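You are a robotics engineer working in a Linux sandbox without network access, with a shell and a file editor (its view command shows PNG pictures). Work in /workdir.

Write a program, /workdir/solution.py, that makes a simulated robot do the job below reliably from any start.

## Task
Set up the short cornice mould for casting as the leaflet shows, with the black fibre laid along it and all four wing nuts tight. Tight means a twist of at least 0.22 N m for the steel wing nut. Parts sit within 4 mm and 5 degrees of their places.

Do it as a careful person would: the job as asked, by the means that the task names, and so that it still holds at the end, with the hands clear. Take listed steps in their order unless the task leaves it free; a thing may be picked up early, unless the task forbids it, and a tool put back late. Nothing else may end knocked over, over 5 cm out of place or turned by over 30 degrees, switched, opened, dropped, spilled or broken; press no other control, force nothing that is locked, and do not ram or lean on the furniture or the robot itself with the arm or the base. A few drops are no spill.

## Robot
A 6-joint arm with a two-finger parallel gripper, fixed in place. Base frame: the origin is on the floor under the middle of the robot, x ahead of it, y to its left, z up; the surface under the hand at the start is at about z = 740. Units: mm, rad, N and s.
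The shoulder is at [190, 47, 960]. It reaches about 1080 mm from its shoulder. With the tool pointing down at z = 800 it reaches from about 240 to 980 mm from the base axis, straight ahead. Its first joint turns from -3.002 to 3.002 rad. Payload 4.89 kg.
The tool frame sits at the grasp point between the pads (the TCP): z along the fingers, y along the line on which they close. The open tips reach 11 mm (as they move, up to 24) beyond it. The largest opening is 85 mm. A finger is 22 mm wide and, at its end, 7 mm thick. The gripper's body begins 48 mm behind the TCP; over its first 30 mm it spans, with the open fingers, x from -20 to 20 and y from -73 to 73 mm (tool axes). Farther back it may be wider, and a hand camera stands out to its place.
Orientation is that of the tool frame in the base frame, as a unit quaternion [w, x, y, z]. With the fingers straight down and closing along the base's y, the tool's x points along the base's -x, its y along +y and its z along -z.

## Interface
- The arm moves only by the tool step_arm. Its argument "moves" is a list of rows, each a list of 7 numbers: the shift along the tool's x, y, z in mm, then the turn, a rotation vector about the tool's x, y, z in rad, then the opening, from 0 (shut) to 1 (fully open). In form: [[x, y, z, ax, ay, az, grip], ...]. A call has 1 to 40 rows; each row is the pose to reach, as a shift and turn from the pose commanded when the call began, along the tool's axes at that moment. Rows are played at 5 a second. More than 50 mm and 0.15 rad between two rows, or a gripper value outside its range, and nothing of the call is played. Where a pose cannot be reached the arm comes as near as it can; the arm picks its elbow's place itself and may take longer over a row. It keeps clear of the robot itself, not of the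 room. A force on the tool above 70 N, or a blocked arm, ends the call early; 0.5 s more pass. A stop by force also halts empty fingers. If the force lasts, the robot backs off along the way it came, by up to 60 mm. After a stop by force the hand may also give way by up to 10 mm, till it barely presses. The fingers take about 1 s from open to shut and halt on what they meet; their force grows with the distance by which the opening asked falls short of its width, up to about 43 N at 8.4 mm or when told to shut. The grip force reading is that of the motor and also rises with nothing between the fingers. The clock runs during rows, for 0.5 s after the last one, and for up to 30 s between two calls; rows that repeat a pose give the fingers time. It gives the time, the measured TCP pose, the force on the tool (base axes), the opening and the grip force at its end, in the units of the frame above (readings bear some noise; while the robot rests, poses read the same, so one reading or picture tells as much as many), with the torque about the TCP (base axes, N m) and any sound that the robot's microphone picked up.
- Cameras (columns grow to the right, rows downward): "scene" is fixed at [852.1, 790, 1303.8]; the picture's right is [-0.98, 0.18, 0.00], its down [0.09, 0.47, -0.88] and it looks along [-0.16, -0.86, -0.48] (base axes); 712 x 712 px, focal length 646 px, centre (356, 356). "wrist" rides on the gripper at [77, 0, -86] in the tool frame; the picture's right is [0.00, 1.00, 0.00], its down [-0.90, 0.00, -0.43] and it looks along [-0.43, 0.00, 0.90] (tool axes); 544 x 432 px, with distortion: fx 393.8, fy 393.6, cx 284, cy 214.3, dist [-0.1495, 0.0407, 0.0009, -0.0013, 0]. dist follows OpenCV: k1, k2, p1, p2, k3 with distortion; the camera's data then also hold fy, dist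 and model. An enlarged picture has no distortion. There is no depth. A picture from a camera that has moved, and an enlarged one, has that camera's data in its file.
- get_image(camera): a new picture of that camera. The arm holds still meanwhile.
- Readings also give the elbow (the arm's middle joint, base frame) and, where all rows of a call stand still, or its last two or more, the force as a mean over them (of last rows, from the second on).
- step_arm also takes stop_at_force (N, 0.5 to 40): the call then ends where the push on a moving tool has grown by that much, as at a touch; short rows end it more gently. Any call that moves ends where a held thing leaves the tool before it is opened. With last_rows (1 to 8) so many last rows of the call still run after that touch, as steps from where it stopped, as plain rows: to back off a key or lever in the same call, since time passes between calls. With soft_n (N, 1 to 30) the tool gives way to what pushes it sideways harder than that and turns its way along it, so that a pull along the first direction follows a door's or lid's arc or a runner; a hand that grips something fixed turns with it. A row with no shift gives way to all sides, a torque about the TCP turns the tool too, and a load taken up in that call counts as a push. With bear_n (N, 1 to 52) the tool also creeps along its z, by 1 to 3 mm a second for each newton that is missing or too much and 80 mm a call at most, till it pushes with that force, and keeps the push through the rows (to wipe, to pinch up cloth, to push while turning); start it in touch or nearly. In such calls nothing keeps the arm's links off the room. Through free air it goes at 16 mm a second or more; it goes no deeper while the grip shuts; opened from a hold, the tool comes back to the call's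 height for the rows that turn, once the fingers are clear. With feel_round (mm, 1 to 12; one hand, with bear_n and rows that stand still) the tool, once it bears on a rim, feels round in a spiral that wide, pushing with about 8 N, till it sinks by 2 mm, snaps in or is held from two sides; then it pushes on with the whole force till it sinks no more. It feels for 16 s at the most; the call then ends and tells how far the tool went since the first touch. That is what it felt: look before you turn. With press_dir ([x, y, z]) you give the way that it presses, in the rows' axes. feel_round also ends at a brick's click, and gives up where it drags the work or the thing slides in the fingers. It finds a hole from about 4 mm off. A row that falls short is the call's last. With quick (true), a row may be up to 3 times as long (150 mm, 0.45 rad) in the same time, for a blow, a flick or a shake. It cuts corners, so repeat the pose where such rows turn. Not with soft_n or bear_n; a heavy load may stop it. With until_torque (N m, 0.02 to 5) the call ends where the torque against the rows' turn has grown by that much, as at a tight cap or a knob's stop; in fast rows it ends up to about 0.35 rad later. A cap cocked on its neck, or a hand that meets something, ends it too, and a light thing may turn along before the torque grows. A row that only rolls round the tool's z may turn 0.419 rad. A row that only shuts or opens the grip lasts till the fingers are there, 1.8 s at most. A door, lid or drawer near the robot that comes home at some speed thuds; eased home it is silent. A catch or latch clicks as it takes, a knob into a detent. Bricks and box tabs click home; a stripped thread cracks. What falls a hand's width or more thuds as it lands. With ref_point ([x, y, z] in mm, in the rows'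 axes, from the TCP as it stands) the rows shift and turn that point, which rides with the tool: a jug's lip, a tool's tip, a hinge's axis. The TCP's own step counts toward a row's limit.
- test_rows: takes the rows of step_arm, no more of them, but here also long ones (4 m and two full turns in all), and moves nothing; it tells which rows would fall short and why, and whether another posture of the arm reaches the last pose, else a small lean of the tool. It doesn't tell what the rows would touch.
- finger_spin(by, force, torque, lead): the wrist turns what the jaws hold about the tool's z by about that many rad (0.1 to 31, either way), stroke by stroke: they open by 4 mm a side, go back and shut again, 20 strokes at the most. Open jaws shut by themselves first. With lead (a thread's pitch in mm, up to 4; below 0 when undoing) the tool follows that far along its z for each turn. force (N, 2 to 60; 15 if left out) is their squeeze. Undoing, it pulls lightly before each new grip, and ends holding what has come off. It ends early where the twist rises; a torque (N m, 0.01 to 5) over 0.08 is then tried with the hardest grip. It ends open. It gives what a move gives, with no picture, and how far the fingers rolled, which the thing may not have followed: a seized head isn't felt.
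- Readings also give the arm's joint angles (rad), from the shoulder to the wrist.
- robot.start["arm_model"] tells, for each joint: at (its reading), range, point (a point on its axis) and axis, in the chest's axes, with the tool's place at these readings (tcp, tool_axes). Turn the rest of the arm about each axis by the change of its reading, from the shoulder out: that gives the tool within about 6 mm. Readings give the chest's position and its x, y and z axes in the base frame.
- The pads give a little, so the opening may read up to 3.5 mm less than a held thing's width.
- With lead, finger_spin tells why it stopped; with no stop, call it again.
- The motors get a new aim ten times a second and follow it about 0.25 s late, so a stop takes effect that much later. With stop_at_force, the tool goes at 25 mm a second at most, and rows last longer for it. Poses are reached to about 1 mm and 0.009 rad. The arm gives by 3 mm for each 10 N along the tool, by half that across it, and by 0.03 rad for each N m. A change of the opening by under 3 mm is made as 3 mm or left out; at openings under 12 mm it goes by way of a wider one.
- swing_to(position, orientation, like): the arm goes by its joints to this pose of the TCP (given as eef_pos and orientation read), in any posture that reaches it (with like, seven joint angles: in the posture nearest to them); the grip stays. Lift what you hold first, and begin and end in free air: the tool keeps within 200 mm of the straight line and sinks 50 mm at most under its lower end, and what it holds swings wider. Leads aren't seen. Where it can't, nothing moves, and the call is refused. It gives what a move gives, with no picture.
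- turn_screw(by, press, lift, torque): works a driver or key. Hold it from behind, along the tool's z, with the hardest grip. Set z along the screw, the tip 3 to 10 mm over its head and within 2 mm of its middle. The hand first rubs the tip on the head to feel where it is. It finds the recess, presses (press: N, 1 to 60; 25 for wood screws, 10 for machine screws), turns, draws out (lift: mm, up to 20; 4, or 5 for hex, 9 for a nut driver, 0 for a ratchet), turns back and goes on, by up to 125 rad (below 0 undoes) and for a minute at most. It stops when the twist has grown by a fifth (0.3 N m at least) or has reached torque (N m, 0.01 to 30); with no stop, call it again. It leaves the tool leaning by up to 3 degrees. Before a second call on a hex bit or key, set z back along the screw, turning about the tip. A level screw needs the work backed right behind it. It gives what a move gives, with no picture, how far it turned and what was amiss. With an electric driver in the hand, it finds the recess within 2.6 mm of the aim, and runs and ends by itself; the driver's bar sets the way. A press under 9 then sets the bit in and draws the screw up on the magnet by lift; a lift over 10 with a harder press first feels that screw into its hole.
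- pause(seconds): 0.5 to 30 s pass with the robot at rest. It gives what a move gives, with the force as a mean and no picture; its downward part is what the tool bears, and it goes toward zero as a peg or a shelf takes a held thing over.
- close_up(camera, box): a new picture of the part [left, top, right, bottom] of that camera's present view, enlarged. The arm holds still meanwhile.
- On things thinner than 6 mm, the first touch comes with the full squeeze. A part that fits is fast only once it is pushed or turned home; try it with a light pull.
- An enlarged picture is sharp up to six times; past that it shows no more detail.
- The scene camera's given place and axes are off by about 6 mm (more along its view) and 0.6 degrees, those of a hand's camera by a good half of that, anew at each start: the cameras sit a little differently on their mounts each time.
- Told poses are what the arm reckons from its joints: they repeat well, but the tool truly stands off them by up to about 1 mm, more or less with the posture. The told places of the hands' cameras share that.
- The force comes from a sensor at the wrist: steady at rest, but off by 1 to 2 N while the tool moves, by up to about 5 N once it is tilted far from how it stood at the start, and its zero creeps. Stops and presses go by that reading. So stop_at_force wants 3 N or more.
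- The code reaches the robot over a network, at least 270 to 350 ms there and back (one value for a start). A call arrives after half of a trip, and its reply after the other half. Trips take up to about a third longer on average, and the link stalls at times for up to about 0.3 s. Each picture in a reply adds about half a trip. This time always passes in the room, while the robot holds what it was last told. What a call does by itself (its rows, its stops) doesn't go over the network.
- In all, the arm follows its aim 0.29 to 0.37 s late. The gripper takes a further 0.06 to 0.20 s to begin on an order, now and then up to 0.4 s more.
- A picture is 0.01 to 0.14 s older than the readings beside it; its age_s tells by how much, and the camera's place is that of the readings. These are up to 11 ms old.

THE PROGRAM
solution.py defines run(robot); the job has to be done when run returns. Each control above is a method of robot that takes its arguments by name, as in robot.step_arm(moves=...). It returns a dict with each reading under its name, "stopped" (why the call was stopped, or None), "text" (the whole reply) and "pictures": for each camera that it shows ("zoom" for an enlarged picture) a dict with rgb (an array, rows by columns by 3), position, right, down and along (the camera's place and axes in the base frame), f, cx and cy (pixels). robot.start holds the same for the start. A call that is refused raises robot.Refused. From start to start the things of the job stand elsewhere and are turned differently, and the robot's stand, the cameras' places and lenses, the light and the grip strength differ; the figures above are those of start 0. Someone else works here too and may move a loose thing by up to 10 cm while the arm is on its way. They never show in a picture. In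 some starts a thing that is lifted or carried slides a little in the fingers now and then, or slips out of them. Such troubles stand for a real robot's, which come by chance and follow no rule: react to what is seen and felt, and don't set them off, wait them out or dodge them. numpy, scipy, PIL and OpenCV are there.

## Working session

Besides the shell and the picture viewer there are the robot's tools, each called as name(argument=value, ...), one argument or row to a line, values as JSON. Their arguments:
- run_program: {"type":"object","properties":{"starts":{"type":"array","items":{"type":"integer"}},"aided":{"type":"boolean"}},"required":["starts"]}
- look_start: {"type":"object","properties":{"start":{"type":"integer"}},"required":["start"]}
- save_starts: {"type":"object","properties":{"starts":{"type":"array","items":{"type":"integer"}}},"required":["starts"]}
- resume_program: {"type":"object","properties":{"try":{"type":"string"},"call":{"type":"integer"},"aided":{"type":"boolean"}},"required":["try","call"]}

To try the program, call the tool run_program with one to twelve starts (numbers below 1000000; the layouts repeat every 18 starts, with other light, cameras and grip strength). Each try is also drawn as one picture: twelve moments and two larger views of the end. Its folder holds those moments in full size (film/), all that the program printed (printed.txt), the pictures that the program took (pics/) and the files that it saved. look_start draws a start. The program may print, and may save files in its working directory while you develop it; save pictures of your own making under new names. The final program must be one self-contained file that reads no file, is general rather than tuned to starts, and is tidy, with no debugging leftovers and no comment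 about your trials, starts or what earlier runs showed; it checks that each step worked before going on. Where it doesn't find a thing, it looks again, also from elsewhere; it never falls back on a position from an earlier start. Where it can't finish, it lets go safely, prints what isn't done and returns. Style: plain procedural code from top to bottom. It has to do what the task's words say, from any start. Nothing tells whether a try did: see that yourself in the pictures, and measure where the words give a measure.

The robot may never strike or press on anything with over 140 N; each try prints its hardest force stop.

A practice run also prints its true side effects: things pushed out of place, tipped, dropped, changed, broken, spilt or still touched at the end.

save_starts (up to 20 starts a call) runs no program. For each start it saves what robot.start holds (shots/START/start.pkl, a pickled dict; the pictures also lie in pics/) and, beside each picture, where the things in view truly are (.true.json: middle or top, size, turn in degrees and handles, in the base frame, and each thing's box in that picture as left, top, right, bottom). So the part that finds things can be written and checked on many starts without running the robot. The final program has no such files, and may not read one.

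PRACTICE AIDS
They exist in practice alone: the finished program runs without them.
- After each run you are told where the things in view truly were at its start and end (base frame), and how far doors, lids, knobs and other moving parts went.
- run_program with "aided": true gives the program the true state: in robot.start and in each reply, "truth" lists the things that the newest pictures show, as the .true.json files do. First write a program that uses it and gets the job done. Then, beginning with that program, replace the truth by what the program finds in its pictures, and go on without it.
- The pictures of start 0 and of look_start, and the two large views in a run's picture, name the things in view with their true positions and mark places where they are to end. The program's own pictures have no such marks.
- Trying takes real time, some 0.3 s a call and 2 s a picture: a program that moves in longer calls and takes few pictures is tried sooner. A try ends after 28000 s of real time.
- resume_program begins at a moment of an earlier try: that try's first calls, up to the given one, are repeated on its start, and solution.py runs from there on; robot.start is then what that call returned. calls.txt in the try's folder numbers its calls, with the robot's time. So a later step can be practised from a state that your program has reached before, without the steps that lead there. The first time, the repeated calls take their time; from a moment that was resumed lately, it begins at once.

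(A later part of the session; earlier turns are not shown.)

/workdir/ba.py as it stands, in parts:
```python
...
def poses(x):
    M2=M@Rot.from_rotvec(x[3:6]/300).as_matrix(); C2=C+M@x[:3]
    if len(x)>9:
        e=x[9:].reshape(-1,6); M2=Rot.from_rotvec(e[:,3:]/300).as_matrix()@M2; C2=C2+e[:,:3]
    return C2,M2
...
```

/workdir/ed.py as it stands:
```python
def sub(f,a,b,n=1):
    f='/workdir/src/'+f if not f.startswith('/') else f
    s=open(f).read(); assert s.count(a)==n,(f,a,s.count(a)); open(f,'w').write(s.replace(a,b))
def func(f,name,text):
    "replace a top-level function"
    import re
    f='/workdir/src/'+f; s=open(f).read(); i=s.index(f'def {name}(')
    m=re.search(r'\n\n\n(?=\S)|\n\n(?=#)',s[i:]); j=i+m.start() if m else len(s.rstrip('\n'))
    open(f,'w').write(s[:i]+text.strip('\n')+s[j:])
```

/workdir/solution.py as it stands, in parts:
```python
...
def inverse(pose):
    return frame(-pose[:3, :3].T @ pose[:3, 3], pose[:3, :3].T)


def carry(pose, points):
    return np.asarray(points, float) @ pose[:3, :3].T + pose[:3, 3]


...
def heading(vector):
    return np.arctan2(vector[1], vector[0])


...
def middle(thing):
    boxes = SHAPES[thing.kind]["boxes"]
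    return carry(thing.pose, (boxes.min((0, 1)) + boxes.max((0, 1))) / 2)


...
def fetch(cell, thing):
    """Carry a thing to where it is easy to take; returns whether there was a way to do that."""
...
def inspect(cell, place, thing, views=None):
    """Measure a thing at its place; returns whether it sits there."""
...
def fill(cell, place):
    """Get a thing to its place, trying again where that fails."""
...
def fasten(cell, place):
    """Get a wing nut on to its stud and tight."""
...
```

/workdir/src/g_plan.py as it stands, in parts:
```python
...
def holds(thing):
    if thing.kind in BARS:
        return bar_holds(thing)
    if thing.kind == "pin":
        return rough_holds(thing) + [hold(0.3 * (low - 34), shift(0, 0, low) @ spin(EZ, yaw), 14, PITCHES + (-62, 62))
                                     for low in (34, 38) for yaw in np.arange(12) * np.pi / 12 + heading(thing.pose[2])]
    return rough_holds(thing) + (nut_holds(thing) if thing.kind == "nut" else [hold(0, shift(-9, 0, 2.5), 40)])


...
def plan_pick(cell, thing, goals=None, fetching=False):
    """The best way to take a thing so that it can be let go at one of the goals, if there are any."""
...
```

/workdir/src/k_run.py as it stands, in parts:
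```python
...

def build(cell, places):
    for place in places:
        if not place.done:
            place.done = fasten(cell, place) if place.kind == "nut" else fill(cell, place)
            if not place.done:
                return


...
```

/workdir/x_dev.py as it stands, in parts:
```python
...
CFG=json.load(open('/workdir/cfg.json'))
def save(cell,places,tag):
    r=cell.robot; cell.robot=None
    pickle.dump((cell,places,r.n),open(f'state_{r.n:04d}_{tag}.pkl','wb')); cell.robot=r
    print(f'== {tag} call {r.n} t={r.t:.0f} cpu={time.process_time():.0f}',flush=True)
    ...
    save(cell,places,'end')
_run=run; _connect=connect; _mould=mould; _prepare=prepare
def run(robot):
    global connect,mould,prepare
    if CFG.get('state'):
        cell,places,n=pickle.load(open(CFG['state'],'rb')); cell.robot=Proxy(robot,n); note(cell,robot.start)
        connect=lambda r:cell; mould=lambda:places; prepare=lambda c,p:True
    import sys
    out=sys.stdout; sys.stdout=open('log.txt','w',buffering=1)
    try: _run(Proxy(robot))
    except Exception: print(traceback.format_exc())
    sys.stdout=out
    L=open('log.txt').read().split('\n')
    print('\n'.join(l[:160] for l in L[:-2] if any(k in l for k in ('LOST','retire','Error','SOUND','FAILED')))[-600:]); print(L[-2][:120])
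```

```bash
cd /workdir && python3 - <<'E'
from ed import *
sub('g_plan.py','for yaw in np.arange(12) * np.pi / 12 + heading(thing.pose[2])]','for yaw in np.arange(24) * np.pi / 24 + heading(thing.pose[2])]')
func('k_run.py','build','''
def take_off(cell, place):
    """Take a part off the mould again; returns whether that worked."""
    thing = place.thing
    place.done = thing.placed = False
    for _ in range(3):
        if on_mould(cell, thing):
            fetch(cell, thing)
    return not on_mould(cell, thing)


def on_mould(cell, thing):
    known = any(other is thing for other in cell.things)
    return known and (abs(carry(inverse(cell.bed.pose), middle(thing))[:2]) < (200, 100)).all()


def dig_out(cell, places):
    """Get at a part that has fallen into the mould, by taking off what covers it; returns whether that worked."""
    covers = [place for place in places[::-1] if place.done and place.kind in ("pin", "bridge", "lath")]
    trial = SimpleNamespace(**vars(cell))
    for thing in [thing for thing in cell.things if thing.odd and not thing.placed and on_mould(cell, thing)]:
        for count in range(1, len(covers) + 1):
            trial.things = [other for other in cell.things if not any(other is place.thing for place in covers[:count])]
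            if plan_pick(trial, thing, fetching=True):
                return all(take_off(cell, place) for place in covers[:count]) and fetch(cell, thing)
    return False


def review(cell, places):
    """Check that the parts which merely lie on the mould are still in place; where not, they are to be laid anew."""
    cell.shaken = False
    for place in places:
        if place.done and place.kind in ("wad", "lath") and not inspect(cell, place, place.thing):
            place.done = place.thing.placed = False
            place.thing.odd = True
            for later in places[:places.index(place):-1]:
                if later.done and later.kind != place.kind:
                    take_off(cell, later)


def build(cell, places):
    for _ in range(len(places) + 14):
        place = next((place for place in places if not place.done), None)
        if place is None:
            return
        checkpoint(cell, places, place)  #dbg
        place.done = fasten(cell, place) if place.kind == "nut" else fill(cell, place)
        if not place.done and not dig_out(cell, places):
            print('FAILED', place.name)  #dbg
            return
        if cell.shaken or all(place.done for place in places):
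            review(cell, places)
''')
sub('k_run.py','''    for place in places:
        if place.done and place.kind in ("wad", "lath") and not''','''    for number, place in enumerate(places):
        if place.done and place.kind in ("wad", "lath") and not''')
sub('k_run.py','places[:places.index(place):-1]','places[:number:-1]')
s=open('x_dev.py').read()
i=s.index('def build(cell'); j=s.index('_run=run')
s=s[:i]+'''class Until(Exception): pass
def checkpoint(cell,places,place):
    save(cell,places,place.name.replace(' ','_')); DROP['place']=place.name
    if place.name==CFG.get('until'): raise Until
DROP={'rng':None,'left':None,'done':set(),'place':'', 'held':None}
_play=play
def play(cell, poses, opening=None, **options):
    if cell.held is not DROP['held']:
        DROP['held']=cell.held; DROP['left']=None
        if cell.held and DROP['place'] not in DROP['done'] and DROP['rng'].random()<CFG.get('drop',{}).get(cell.held.kind,0):
            DROP['left']=int(DROP['rng'].integers(*CFG.get('rows',(4,24))))
    if cell.held and DROP['left'] is not None and not options and opening is None:
        if DROP['left']<len(poses):
            k=DROP['left']; DROP['left']=None; DROP['done'].add(DROP['place']); was=cell.opening
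            if k: _play(cell,poses[:k])
            print('    INJECT',cell.held.kind,(inverse(cell.bed.pose)@cell.tool@inverse(cell.grasp))[:3,3])
            _play(cell,[poses[k]]*2,min(85,cell.width+22)); _play(cell,[poses[k]]*3,was)
            return False
        DROP['left']-=len(poses)
    return _play(cell,poses,opening,**options)
'''+s[j:]
s=s.replace('''    import sys
''','''    if CFG.get('skip'):
        mould=lambda:[p for p in _mould() if p.kind not in CFG['skip']]
    DROP['rng']=np.random.default_rng(int(abs(sum(robot.start['eef_pos']))*10)+CFG.get('seed',0))
    import sys
''')
s=s.replace('''    except Exception: print(traceback.format_exc())''','''    except Until: print('until')
    except Exception: print(traceback.format_exc())''')
s=s.replace("('LOST','retire','Error','SOUND','FAILED')))[-600:])","('LOST','Error','FAILED')))[-200:])").replace('l[:160]','l.strip()[:60]')
open('x_dev.py','w').write(s)
E
echo '{}' > cfg.json; ./mk.sh z x_dev.py && python3 t10.py 1 | cut -c1-400; python3 -m pyflakes solution.py 2>&1 | head
```

```text
1 10s nut:c4.4 t40 l0 w41+20 x0 | FETCH 60 [530.1 -52.9] nut:c12.9 t10 l0 w14+20 x3 | FETCH 60 [-359.6 -130.4] wad:c13.9 t10 l0 w71+12 x-1 | bridge:c4.7 t0 l0 w18+20 x-75 | pin:c5.5 t50 l0 w14+9 x-3
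python3.13: No module named pyflakes
```

```bash
cd /workdir && echo '{"drop":{"rule":0.5,"nut":0.3,"stop":0.6,"wad":0.4,"lath":0.6,"bridge":0.6,"pin":0.4}}' > cfg.json
```

```text
(no output)
```

run_program(
  starts=[3,4,6],
)

```text
start 3: the program ran to its end; ended at 310 s after 168 calls; force stops 0; side effects: cast rule0 on the floor; picture: runs/030_start3/film.png
truly, at the start (base frame, mm): green side rule middle [511.0, 241.0, 767.0], turned 90.0 degrees; red end stop middle [574.0, 463.0, 764.0], turned -101.0 degrees; pine lath middle [685.0, -45.0, 750.0], turned 0.0 degrees; blue bridge middle [824.0, 455.0, 755.0], turned -81.0 degrees; green side rule middle [569.0, 213.0, 767.0], turned -90.0 degrees; red end stop middle [562.0, 536.0, 764.0], turned 73.0 degrees; pine lath middle [779.0, -98.0, 750.0], turned 5.0 degrees; blue bridge middle [763.0, 502.0, 755.0], turned -90.0 degrees; fibre wad middle [605.0, 685.0, 749.0], turned -141.0 degrees; fibre wad middle [811.0, 606.0, 749.0], turned 53.0 degrees; fibre wad middle [712.0, 617.0, 749.0], turned 62.0 degrees; brass pin middle [556.0, -128.0, 763.0], turned 0.0 degrees; brass pin middle [708.0, -235.0, 763.0], turned 179.0 degrees; brass pin middle [900.0, 185.0, 763.0], turned 81.0 degrees; brass pin middle [668.0, -314.0, 763.0], turned -130.0 degrees; steel wing nut middle [619.0, -201.0, 748.0], turned -121.0 degrees
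truly, at the end (base frame, mm): green side rule middle [372.0, 225.0, 15.0], turned 88.0 degrees; red end stop middle [574.0, 463.0, 764.0], turned -101.0 degrees; pine lath middle [685.0, -45.0, 750.0], turned 0.0 degrees; blue bridge middle [824.0, 455.0, 755.0], turned -81.0 degrees; green side rule middle [814.0, 199.0, 785.0], turned -90.0 degrees; red end stop middle [562.0, 536.0, 764.0], turned 73.0 degrees; pine lath middle [779.0, -98.0, 750.0], turned 5.0 degrees; blue bridge middle [763.0, 502.0, 755.0], turned -90.0 degrees; fibre wad middle [605.0, 685.0, 749.0], turned -141.0 degrees; fibre wad middle [811.0, 606.0, 749.0], turned 53.0 degrees; fibre wad middle [712.0, 617.0, 749.0], turned 62.0 degrees; brass pin middle [556.0, -128.0, 763.0], turned 0.0 degrees; brass pin middle [708.0, -235.0, 763.0], turned 179.0 degrees; brass pin middle [900.0, 185.0, 763.0], turned 81.0 degrees; brass pin middle [668.0, -314.0, 763.0], turned -130.0 degrees; steel wing nut middle [619.0, -201.0, 748.0], turned -121.0 degrees
LOST rule 0.0 [ -41.  -229.6   44. ]
FAILED near side rule
Not done: near side rule, far left wing nut, far right wing nut, near left wing nut, near right wing nut, left end stop,

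start 4: the program ran to its end; ended at 649 s after 296 calls; force stops 0; side effects: none; picture: runs/030_start4/film.png
truly, at the start (base frame, mm): green side rule middle [531.0, -63.0, 767.0], turned 46.0 degrees; red end stop middle [768.0, 52.0, 764.0], turned -179.0 degrees; pine lath middle [453.0, -375.0, 750.0], turned -45.0 degrees; blue bridge middle [868.0, -75.0, 755.0], turned -131.0 degrees; green side rule middle [552.0, -167.0, 767.0], turned -135.0 degrees; red end stop middle [825.0, -97.0, 764.0], turned -141.0 degrees; pine lath middle [396.0, -397.0, 750.0], turned -45.0 degrees; blue bridge middle [919.0, -29.0, 755.0], turned -136.0 degrees; fibre wad middle [934.0, 97.0, 749.0], turned -78.0 degrees; fibre wad middle [733.0, 161.0, 749.0], turned 74.0 degrees; fibre wad middle [1068.0, -38.0, 749.0], turned 91.0 degrees; brass pin middle [414.0, -475.0, 763.0], turned -154.0 degrees; brass pin middle [615.0, -624.0, 763.0], turned 73.0 degrees; brass pin middle [562.0, -669.0, 763.0], turned -156.0 degrees; brass pin middle [256.0, -453.0, 763.0], turned -9.0 degrees; steel wing nut middle [683.0, -483.0, 748.0], turned 73.0 degrees
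truly, at the end (base frame, mm): green side rule middle [628.0, -116.0, 799.0], turned 97.0 degrees; red end stop middle [768.0, 52.0, 764.0], turned -179.0 degrees; pine lath middle [453.0, -375.0, 750.0], turned -45.0 degrees; blue bridge middle [868.0, -75.0, 755.0], turned -131.0 degrees; green side rule middle [552.0, -167.0, 767.0], turned -135.0 degrees; red end stop middle [825.0, -97.0, 764.0], turned -141.0 degrees; pine lath middle [396.0, -397.0, 750.0], turned -45.0 degrees; blue bridge middle [919.0, -29.0, 755.0], turned -136.0 degrees; fibre wad middle [934.0, 97.0, 749.0], turned -78.0 degrees; fibre wad middle [733.0, 161.0, 749.0], turned 74.0 degrees; fibre wad middle [1068.0, -38.0, 749.0], turned 91.0 degrees; brass pin middle [414.0, -475.0, 763.0], turned -154.0 degrees; brass pin middle [615.0, -624.0, 763.0], turned 73.0 degrees; brass pin middle [562.0, -669.0, 763.0], turned -156.0 degrees; brass pin middle [256.0, -453.0, 763.0], turned -9.0 degrees; steel wing nut middle [683.0, -483.0, 748.0], turned 73.0 degrees
LOST rule 0.0 [ -35.1 -124.3   79. ]
FAILED far side rule
Not done: far side rule, near side rule, far left wing nut, far right wing nut, near left wing nut, near right wing nut,

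start 6: the program ran to its end; ended at 151 s after 73 calls; force stops 0; side effects: none; picture: runs/030_start6/film.png
truly, at the start (base frame, mm): green side rule middle [517.0, 120.0, 767.0], turned 89.0 degrees; red end stop middle [604.0, 406.0, 764.0], turned -101.0 degrees; pine lath middle [685.0, -95.0, 750.0], turned 0.0 degrees; blue bridge middle [891.0, 417.0, 755.0], turned -174.0 degrees; green side rule middle [583.0, 158.0, 767.0], turned -95.0 degrees; red end stop middle [627.0, 527.0, 764.0], turned -85.0 degrees; pine lath middle [781.0, -172.0, 750.0], turned -180.0 degrees; blue bridge middle [763.0, 452.0, 755.0], turned -90.0 degrees; fibre wad middle [533.0, 620.0, 749.0], turned -161.0 degrees; fibre wad middle [745.0, 640.0, 749.0], turned 28.0 degrees; fibre wad middle [815.0, 529.0, 749.0], turned 13.0 degrees; brass pin middle [590.0, -271.0, 763.0], turned -131.0 degrees; brass pin middle [552.0, -269.0, 763.0], turned 63.0 degrees; brass pin middle [872.0, 106.0, 763.0], turned -152.0 degrees; brass pin middle [900.0, -3.0, 763.0], turned 154.0 degrees; steel wing nut middle [893.0, -237.0, 748.0], turned -97.0 degrees
truly, at the end (base frame, mm): green side rule middle [515.0, 120.0, 767.0], turned 90.0 degrees; red end stop middle [604.0, 406.0, 764.0], turned -101.0 degrees; pine lath middle [685.0, -95.0, 750.0], turned 0.0 degrees; blue bridge middle [891.0, 417.0, 755.0], turned -174.0 degrees; green side rule middle [550.0, 162.0, 766.0], turned -90.0 degrees; red end stop middle [627.0, 527.0, 764.0], turned -85.0 degrees; pine lath middle [781.0, -172.0, 750.0], turned -180.0 degrees; blue bridge middle [763.0, 452.0, 755.0], turned -90.0 degrees; fibre wad middle [533.0, 620.0, 749.0], turned -161.0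 degrees; fibre wad middle [745.0, 640.0, 749.0], turned 28.0 degrees; fibre wad middle [815.0, 529.0, 749.0], turned 13.0 degrees; brass pin middle [590.0, -271.0, 763.0], turned -131.0 degrees; brass pin middle [552.0, -269.0, 763.0], turned 63.0 degrees; brass pin middle [872.0, 106.0, 763.0], turned -152.0 degrees; brass pin middle [900.0, -3.0, 763.0], turned 154.0 degrees; steel wing nut middle [893.0, -237.0, 748.0], turned -97.0 degrees
LOST rule 0.0 [ -6.8 -70.7  78.2]
FAILED far side rule
Not done: far side rule, near side rule, far left wing nut, far right wing nut, near left wing nut, near right wing nut,
```

```bash
cd /workdir; cat > lg.sh <<'E'
#!/bin/bash
# lg.sh run from to width : compact log
sed -n "/${2:-.}/,/${3:-ZZZ}/p" /workdir/runs/$1/log.txt | sed 's/  *\[pic \([0-9]*\) \]/ #\1/g; s/stopped in row/row/; s/; the commanded.*one//; s/; the commanded.*got//; s/  */ /g' | grep -v -E "presence \[\]|under |depth error" | cut -c1-${4:-150}
E
./lg.sh 030_start3 "== near_side" FAILED; echo; ./lg.sh 030_start4 "INJECT" FAILED;  echo; ./lg.sh 030_start6 "INJECT" FAILED
```

```text
== near_side_rule call 64 t=118 cpu=19
 pick rule cost 1.6 at [ -41. -229.2 -18.2] open 50 lean 0.0 G [ 0. 0. 42.7] [ 0. 0. -1.]
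 grooves [0.0, 0.0]
 refit rule 0.94 [-0.9 -0.1 -0.2] [-0.1 -0.7 0.9]
 down True [-0.3 0.5 -0.1] [ 0.2 -0.1 0.8]
 shut 30.0 22.7 [ 0.4 -0.2 0.9]
 INJECT rule [ -41.5 -229.6 20.2]
 SOUND 73 heard: thud
 LOST rule 0.0 [ -41. -229.6 44. ]
 look again rule
 #77 #79 #81 suspect [ -18.8 -294. 1.6] 0.06
 #83 #85 #87 #89 #91 #93 #95 #97 #99 #101 suspect [-176.3 65.2 61.1] 0.02
 #103 #105 #107 #109 #111 #113 #115 #117 #119 #121 suspect [-25.7 106.9 41.6] 0.04
 look again rule
 #123 #125 #127 suspect [46.5 70.9 26.1] 0.04
 #129 #131 #133 #135 #137 #139 #141 #143 #145 #147 suspect [-32. 73.4 30.8] 0.05
 #149 #151 #153 #155 #157 #159 #161 #163 #165 #167 suspect [ 66.7 106. 17.6] 0.08
FAILED near side rule

 INJECT rule [ -34.9 -137.7 78.1]
 LOST rule 0.0 [ -35.1 -124.3 79. ]
 look again rule
 #61 #63 #65 suspect [ -60.1 -115.6 18.6] 0.87
 #67 #69 #71 recognise rule [(0.99, 0.57), (0.87, 0.45), (0.76, 0.35), (0.81, 0.41), (0.79, 0.39), (1.22, 0.81), (0.89, 0.5), (1.32, 0.91)]
 grooves [0.81, 0.5]
 seen 0.91 [ -40.8 -130.8 39.5] up [0.05, -1.0, 0.03] yaw 52
 fetch rule True
 pick rule cost 13.0 at [ -40.8 -130.8 39.5] open 62 lean 0.0 G [ -7.7 -16.9 21. ] [ 0.5 0.9 -0. ]
 #73 presence [('pin', 0.01), ('pin', 0.14)]
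 look again pin
 #75 #77 #79 suspect [377.5 231. -11.8] 0.73
 #81 #83 #85 recognise pin [(1.26, 0.91), (1.1, 0.75), (0.58, 0.29), (0.61, 0.29), (0.76, 0.45), (0.46, 0.21), (0.6, 0.3), (0.69, 0.39)]
 seen 0.91 [376. 229.6 -18.2] up [0.0, -0.0, 1.0] yaw 134
 look again pin
 #87 #89 #91 suspect [308.2 237.7 -12. ] 0.74
 #93 #95 #97 recognise pin [(1.28, 0.93), (0.72, 0.4), (0.98, 0.64), (0.64, 0.3), (0.73, 0.41), (0.82, 0.49), (0.62, 0.33), (0.61, 0.32)]
 seen 0.93 [306.8 235.8 -18.2] up [-0.01, 0.0, 1.0] yaw 134
 fetch rule True
 pick rule cost 13.0 at [ -40.8 -130.8 39.5] open 62 lean 0.0 G [ -7.7 -16.9 21. ] [ 0.5 0.9 -0. ]
 #99 presence [('pin', 0.0), ('pin', 0.33)]
 look again pin
 #101 #103 #105 suspect [375.3 231.8 -12.6] 0.73
 #107 #109 #111 recognise pin [(1.29, 0.94), (0.55, 0.26), (0.98, 0.63), (0.66, 0.34), (0.63, 0.31), (0.77, 0.45), (0.61, 0.31), (0.58, 0.33)]
 seen 0.94 [375.9 229.6 -18. ] up [-0.0, 0.0, 1.0] yaw 174
 fetch rule True
 pick rule cost 13.0 at [ -40.8 -130.8 39.5] open 62 lean 0.0 G [ -7.7 -16.9 21. ] [ 0.5 0.9 -0. ]
 #113 presence [('pin', 0.0), ('pin', 0.15)]
 look again pin
 #115 #117 #119 suspect [378.4 231.2 -12.3] 0.72
 #121 #123 #125 recognise pin [(1.27, 0.93), (0.54, 0.25), (0.64, 0.32), (0.62, 0.29), (0.83, 0.51), (0.62, 0.32), (0.35, 0.13), (0.47, 0.22)]
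 seen 0.93 [375.8 229.7 -18.2] up [0.0, 0.0, 1.0] yaw -75
 look again pin
 #127 #129 #131 suspect [307.9 237.4 -12.2] 0.75
 #133 #135 #137 recognise pin [(1.29, 0.94), (0.67, 0.35), (0.84, 0.5), (0.59, 0.26), (0.57, 0.27), (0.62, 0.32), (0.58, 0.3)]
 seen 0.94 [306.8 235.9 -18.3] up [-0.0, 0.0, 1.0] yaw 132
 fetch rule True
 pick rule cost 13.0 at [ -40.8 -130.8 39.5] open 62 lean 0.0 G [ -7.7 -16.9 21. ] [ 0.5 0.9 -0. ]
 #139 presence [('pin', 0.0), ('pin', 0.04)]
 look again pin
 #141 #143 #145 suspect [378.1 231.2 -12.9] 0.73
 #147 #149 #151 recognise pin [(1.28, 0.93), (0.54, 0.27), (0.9, 0.57), (0.64, 0.32), (0.92, 0.62), (0.62, 0.32), (0.4, 0.18)]
 seen 0.93 [376. 229.5 -17.9] up [-0.0, -0.0, 1.0] yaw 43
 look again pin
 #153 #155 #157 suspect [307.7 237.6 -11.9] 0.76
 #159 #161 #163 recognise pin [(1.24, 0.88), (0.68, 0.35), (0.67, 0.34), (0.86, 0.54), (0.67, 0.35), (0.65, 0.33), (0.49, 0.23), (0.33, 0.14)]
 seen 0.88 [306.9 235.9 -18.2] up [0.01, -0.0, 1.0] yaw 50
 fetch rule True
 pick rule cost 13.0 at [ -40.8 -130.8 39.5] open 62 lean 0.0 G [ -7.7 -16.9 21. ] [ 0.5 0.9 -0. ]
 #165 presence [('pin', 0.03), ('pin', 0.0)]
 look again pin
 #167 #169 #171 suspect [377.6 230.7 -12.7] 0.74
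 #173 #175 #177 recognise pin [(1.28, 0.94), (0.59, 0.3), (0.97, 0.67), (0.9, 0.56), (0.61, 0.33), (0.65, 0.35), (0.6, 0.3), (0.54, 0.23)]
 seen 0.94 [376.3 229.5 -18.2] up [-0.01, 0.0, 1.0] yaw 137
 look again pin
 #179 #181 #183 suspect [308.1 238. -12.7] 0.74
 #185 #187 #189 recognise pin [(1.3, 0.94), (0.61, 0.3), (0.83, 0.48), (0.83, 0.5), (0.65, 0.33), (0.38, 0.17), (0.4, 0.17)]
 seen 0.94 [306.6 235.9 -18.3] up [-0.0, 0.0, 1.0] yaw 132
 fetch rule True
 pick rule cost 13.0 at [ -40.8 -130.8 39.5] open 62 lean 0.0 G [ -7.7 -16.9 21. ] [ 0.5 0.9 -0. ]
 #191 presence [('pin', 0.0), ('pin', 0.13)]
 look again pin
 #193 #195 #197 suspect [377.8 231. -11.8] 0.73
 #199 #201 #203 recognise pin [(1.27, 0.93), (0.59, 0.3), (0.89, 0.57), (0.9, 0.6), (0.88, 0.57), (0.63, 0.31), (0.39, 0.2), (0.34, 0.14)]
 seen 0.93 [375.8 229.8 -18. ] up [-0.0, -0.0, 1.0] yaw 90
 look again pin
 #205 #207 #209 suspect [308.1 237.9 -11.2] 0.74
 #211 #213 #215 recognise pin [(1.26, 0.91), (0.66, 0.34), (0.59, 0.26), (0.58, 0.3), (0.94, 0.62), (0.87, 0.54), (0.97, 0.64), (1.01, 0.69)]
 seen 0.91 [306.9 235.9 -18. ] up [-0.0, 0.0, 1.0] yaw 134
 fetch rule True
 pick rule cost 13.0 at [ -40.8 -130.8 39.5] open 62 lean 0.0 G [ -7.7 -16.9 21. ] [ 0.5 0.9 -0. ]
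 #217 presence [('pin', 0.0), ('pin', 0.07)]
 look again pin
 #219 #221 #223 suspect [377.7 230.7 -12.5] 0.73
 #225 #227 #229 recognise pin [(1.28, 0.94), (0.54, 0.24), (0.63, 0.31), (0.88, 0.56), (0.95, 0.64), (0.67, 0.37), (0.53, 0.25), (0.42, 0.19)]
 seen 0.94 [375.9 229.7 -18.3] up [-0.0, 0.0, 1.0] yaw 136
 look again pin
 #231 #233 #235 suspect [308.2 237.4 -11. ] 0.74
 #237 #239 #241 recognise pin [(1.26, 0.91), (1.28, 0.93), (0.6, 0.29), (0.59, 0.28), (0.84, 0.5), (0.66, 0.38), (0.7, 0.39), (0.69, 0.38)]
 seen 0.93 [306.8 236.1 -18.3] up [0.0, 0.01, 1.0] yaw -50
 fetch rule True
 pick rule cost 13.0 at [ -40.8 -130.8 39.5] open 62 lean 0.0 G [ -7.7 -16.9 21. ] [ 0.5 0.9 -0. ]
 #243 presence [('pin', 0.0), ('pin', 0.24)]
 look again pin
 #245 #247 #249 suspect [377.6 231.4 -11.9] 0.72
 #251 #253 #255 recognise pin [(1.29, 0.95), (0.63, 0.31), (0.97, 0.66), (0.91, 0.58), (0.6, 0.29), (0.38, 0.15)]
 seen 0.95 [375.9 229.6 -18.1] up [-0.0, -0.0, 1.0] yaw 88
 look again pin
 #257 #259 #261 suspect [308.5 237.4 -12.9] 0.73
 #263 #265 #267 recognise pin [(1.25, 0.91), (0.63, 0.31), (0.63, 0.33), (0.68, 0.37), (0.71, 0.4), (0.6, 0.29), (0.38, 0.17), (0.42, 0.19)]
 seen 0.9 [306.7 236.1 -18.1] up [-0.0, 0.0, 1.0] yaw -91
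 fetch rule True
 pick rule cost 13.0 at [ -40.8 -130.8 39.5] open 62 lean 0.0 G [ -7.7 -16.9 21. ] [ 0.5 0.9 -0. ]
 #269 presence [('pin', 0.03), ('pin', 0.26)]
 look again pin
 #271 #273 #275 suspect [377.8 230.6 -11.9] 0.73
 #277 #279 #281 recognise pin [(1.27, 0.92), (0.62, 0.32), (0.61, 0.29), (0.99, 0.68), (1.0, 0.66), (0.52, 0.27), (0.36, 0.17)]
 seen 0.92 [375.8 229.6 -18.2] up [0.0, 0.0, 1.0] yaw -90
 fetch rule True
 pick rule cost 13.0 at [ -40.8 -130.8 39.5] open 62 lean 0.0 G [ -7.7 -16.9 21. ] [ 0.5 0.9 -0. ]
 #283 presence [('pin', 0.0), ('pin', 0.28)]
 look again pin
 #285 #287 #289 suspect [374.6 231.6 -12.4] 0.73
 #291 #293 #295 recognise pin [(1.28, 0.94), (0.67, 0.34), (0.93, 0.62), (0.88, 0.56), (0.67, 0.35), (0.64, 0.34)]
 seen 0.94 [376.1 229.5 -17.9] up [-0.01, 0.0, 1.0] yaw 134
FAILED far side rule

 INJECT rule [ -7.5 -112.2 73.9]
 LOST rule 0.0 [ -6.8 -70.7 78.2]
 look again rule
 #62 #64 #66 suspect [ -11.3 -189.5 7.2] 0.84
 #68 #70 #72 recognise rule [(0.87, 0.52), (0.9, 0.52), (0.88, 0.59), (0.92, 0.57), (0.93, 0.57), (0.8, 0.45), (1.32, 0.99), (0.8, 0.52)]
 grooves [0.0, 0.0]
 seen 0.99 [ -11.5 -197.7 34.6] up [-0.0, 0.27, -0.96] yaw -180
 fetch rule False
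 fetch rule False
 fetch rule False
FAILED far side rule
```

```bash
cd /workdir && ls && wc -l src/*.py && cat cfg.json && cat mk.sh
```

```text
__pycache__
ba.py
ba0.pkl
cfg.json
d0.pkl
data
dev.py
ed.py
keep_029.py
lg.sh
lib.py
m1.pkl
m1.py
m2.py
mk.sh
pics
rect.py
runs
sheet.py
shots
solution.py
src
src_029
start0
t1.py
t10.py
t11.py
t12.py
t13.py
t14.py
t15.py
t16.py
t17.py
t18.py
t2.py
t3.py
t4.py
t5.py
t6.py
t7.py
t8.py
t9.py
v
v1.py
v2.py
x1.py
x10.py
x11.py
x2.py
x20.py
x3.py
x4.py
x5.py
x6.py
x7.py
x8.py
x9.py
x_common.py
x_dev.py
    70 src/a_geometry.py
   117 src/b_shapes.py
   161 src/c_fit.py
   194 src/d_arm.py
   379 src/e_find.py
   157 src/f_move.py
   294 src/g_plan.py
   256 src/h_look.py
   278 src/i_handle.py
   157 src/j_nut.py
    87 src/k_run.py
  2150 total
{"drop":{"rule":0.5,"nut":0.3,"stop":0.6,"wad":0.4,"lath":0.6,"bridge":0.6,"pin":0.4}}
#!/bin/bash
# mk.sh upto extra.py : build solution.py from src parts (letters <= upto) plus a dev script
cd /workdir; : > solution.py
for f in src/*.py; do b=$(basename $f); [[ "${b:0:1}" > "$1" ]] || cat $f >> solution.py; done
shift; for f in "$@"; do cat $f >> solution.py; done
python3 -m py_compile solution.py
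```

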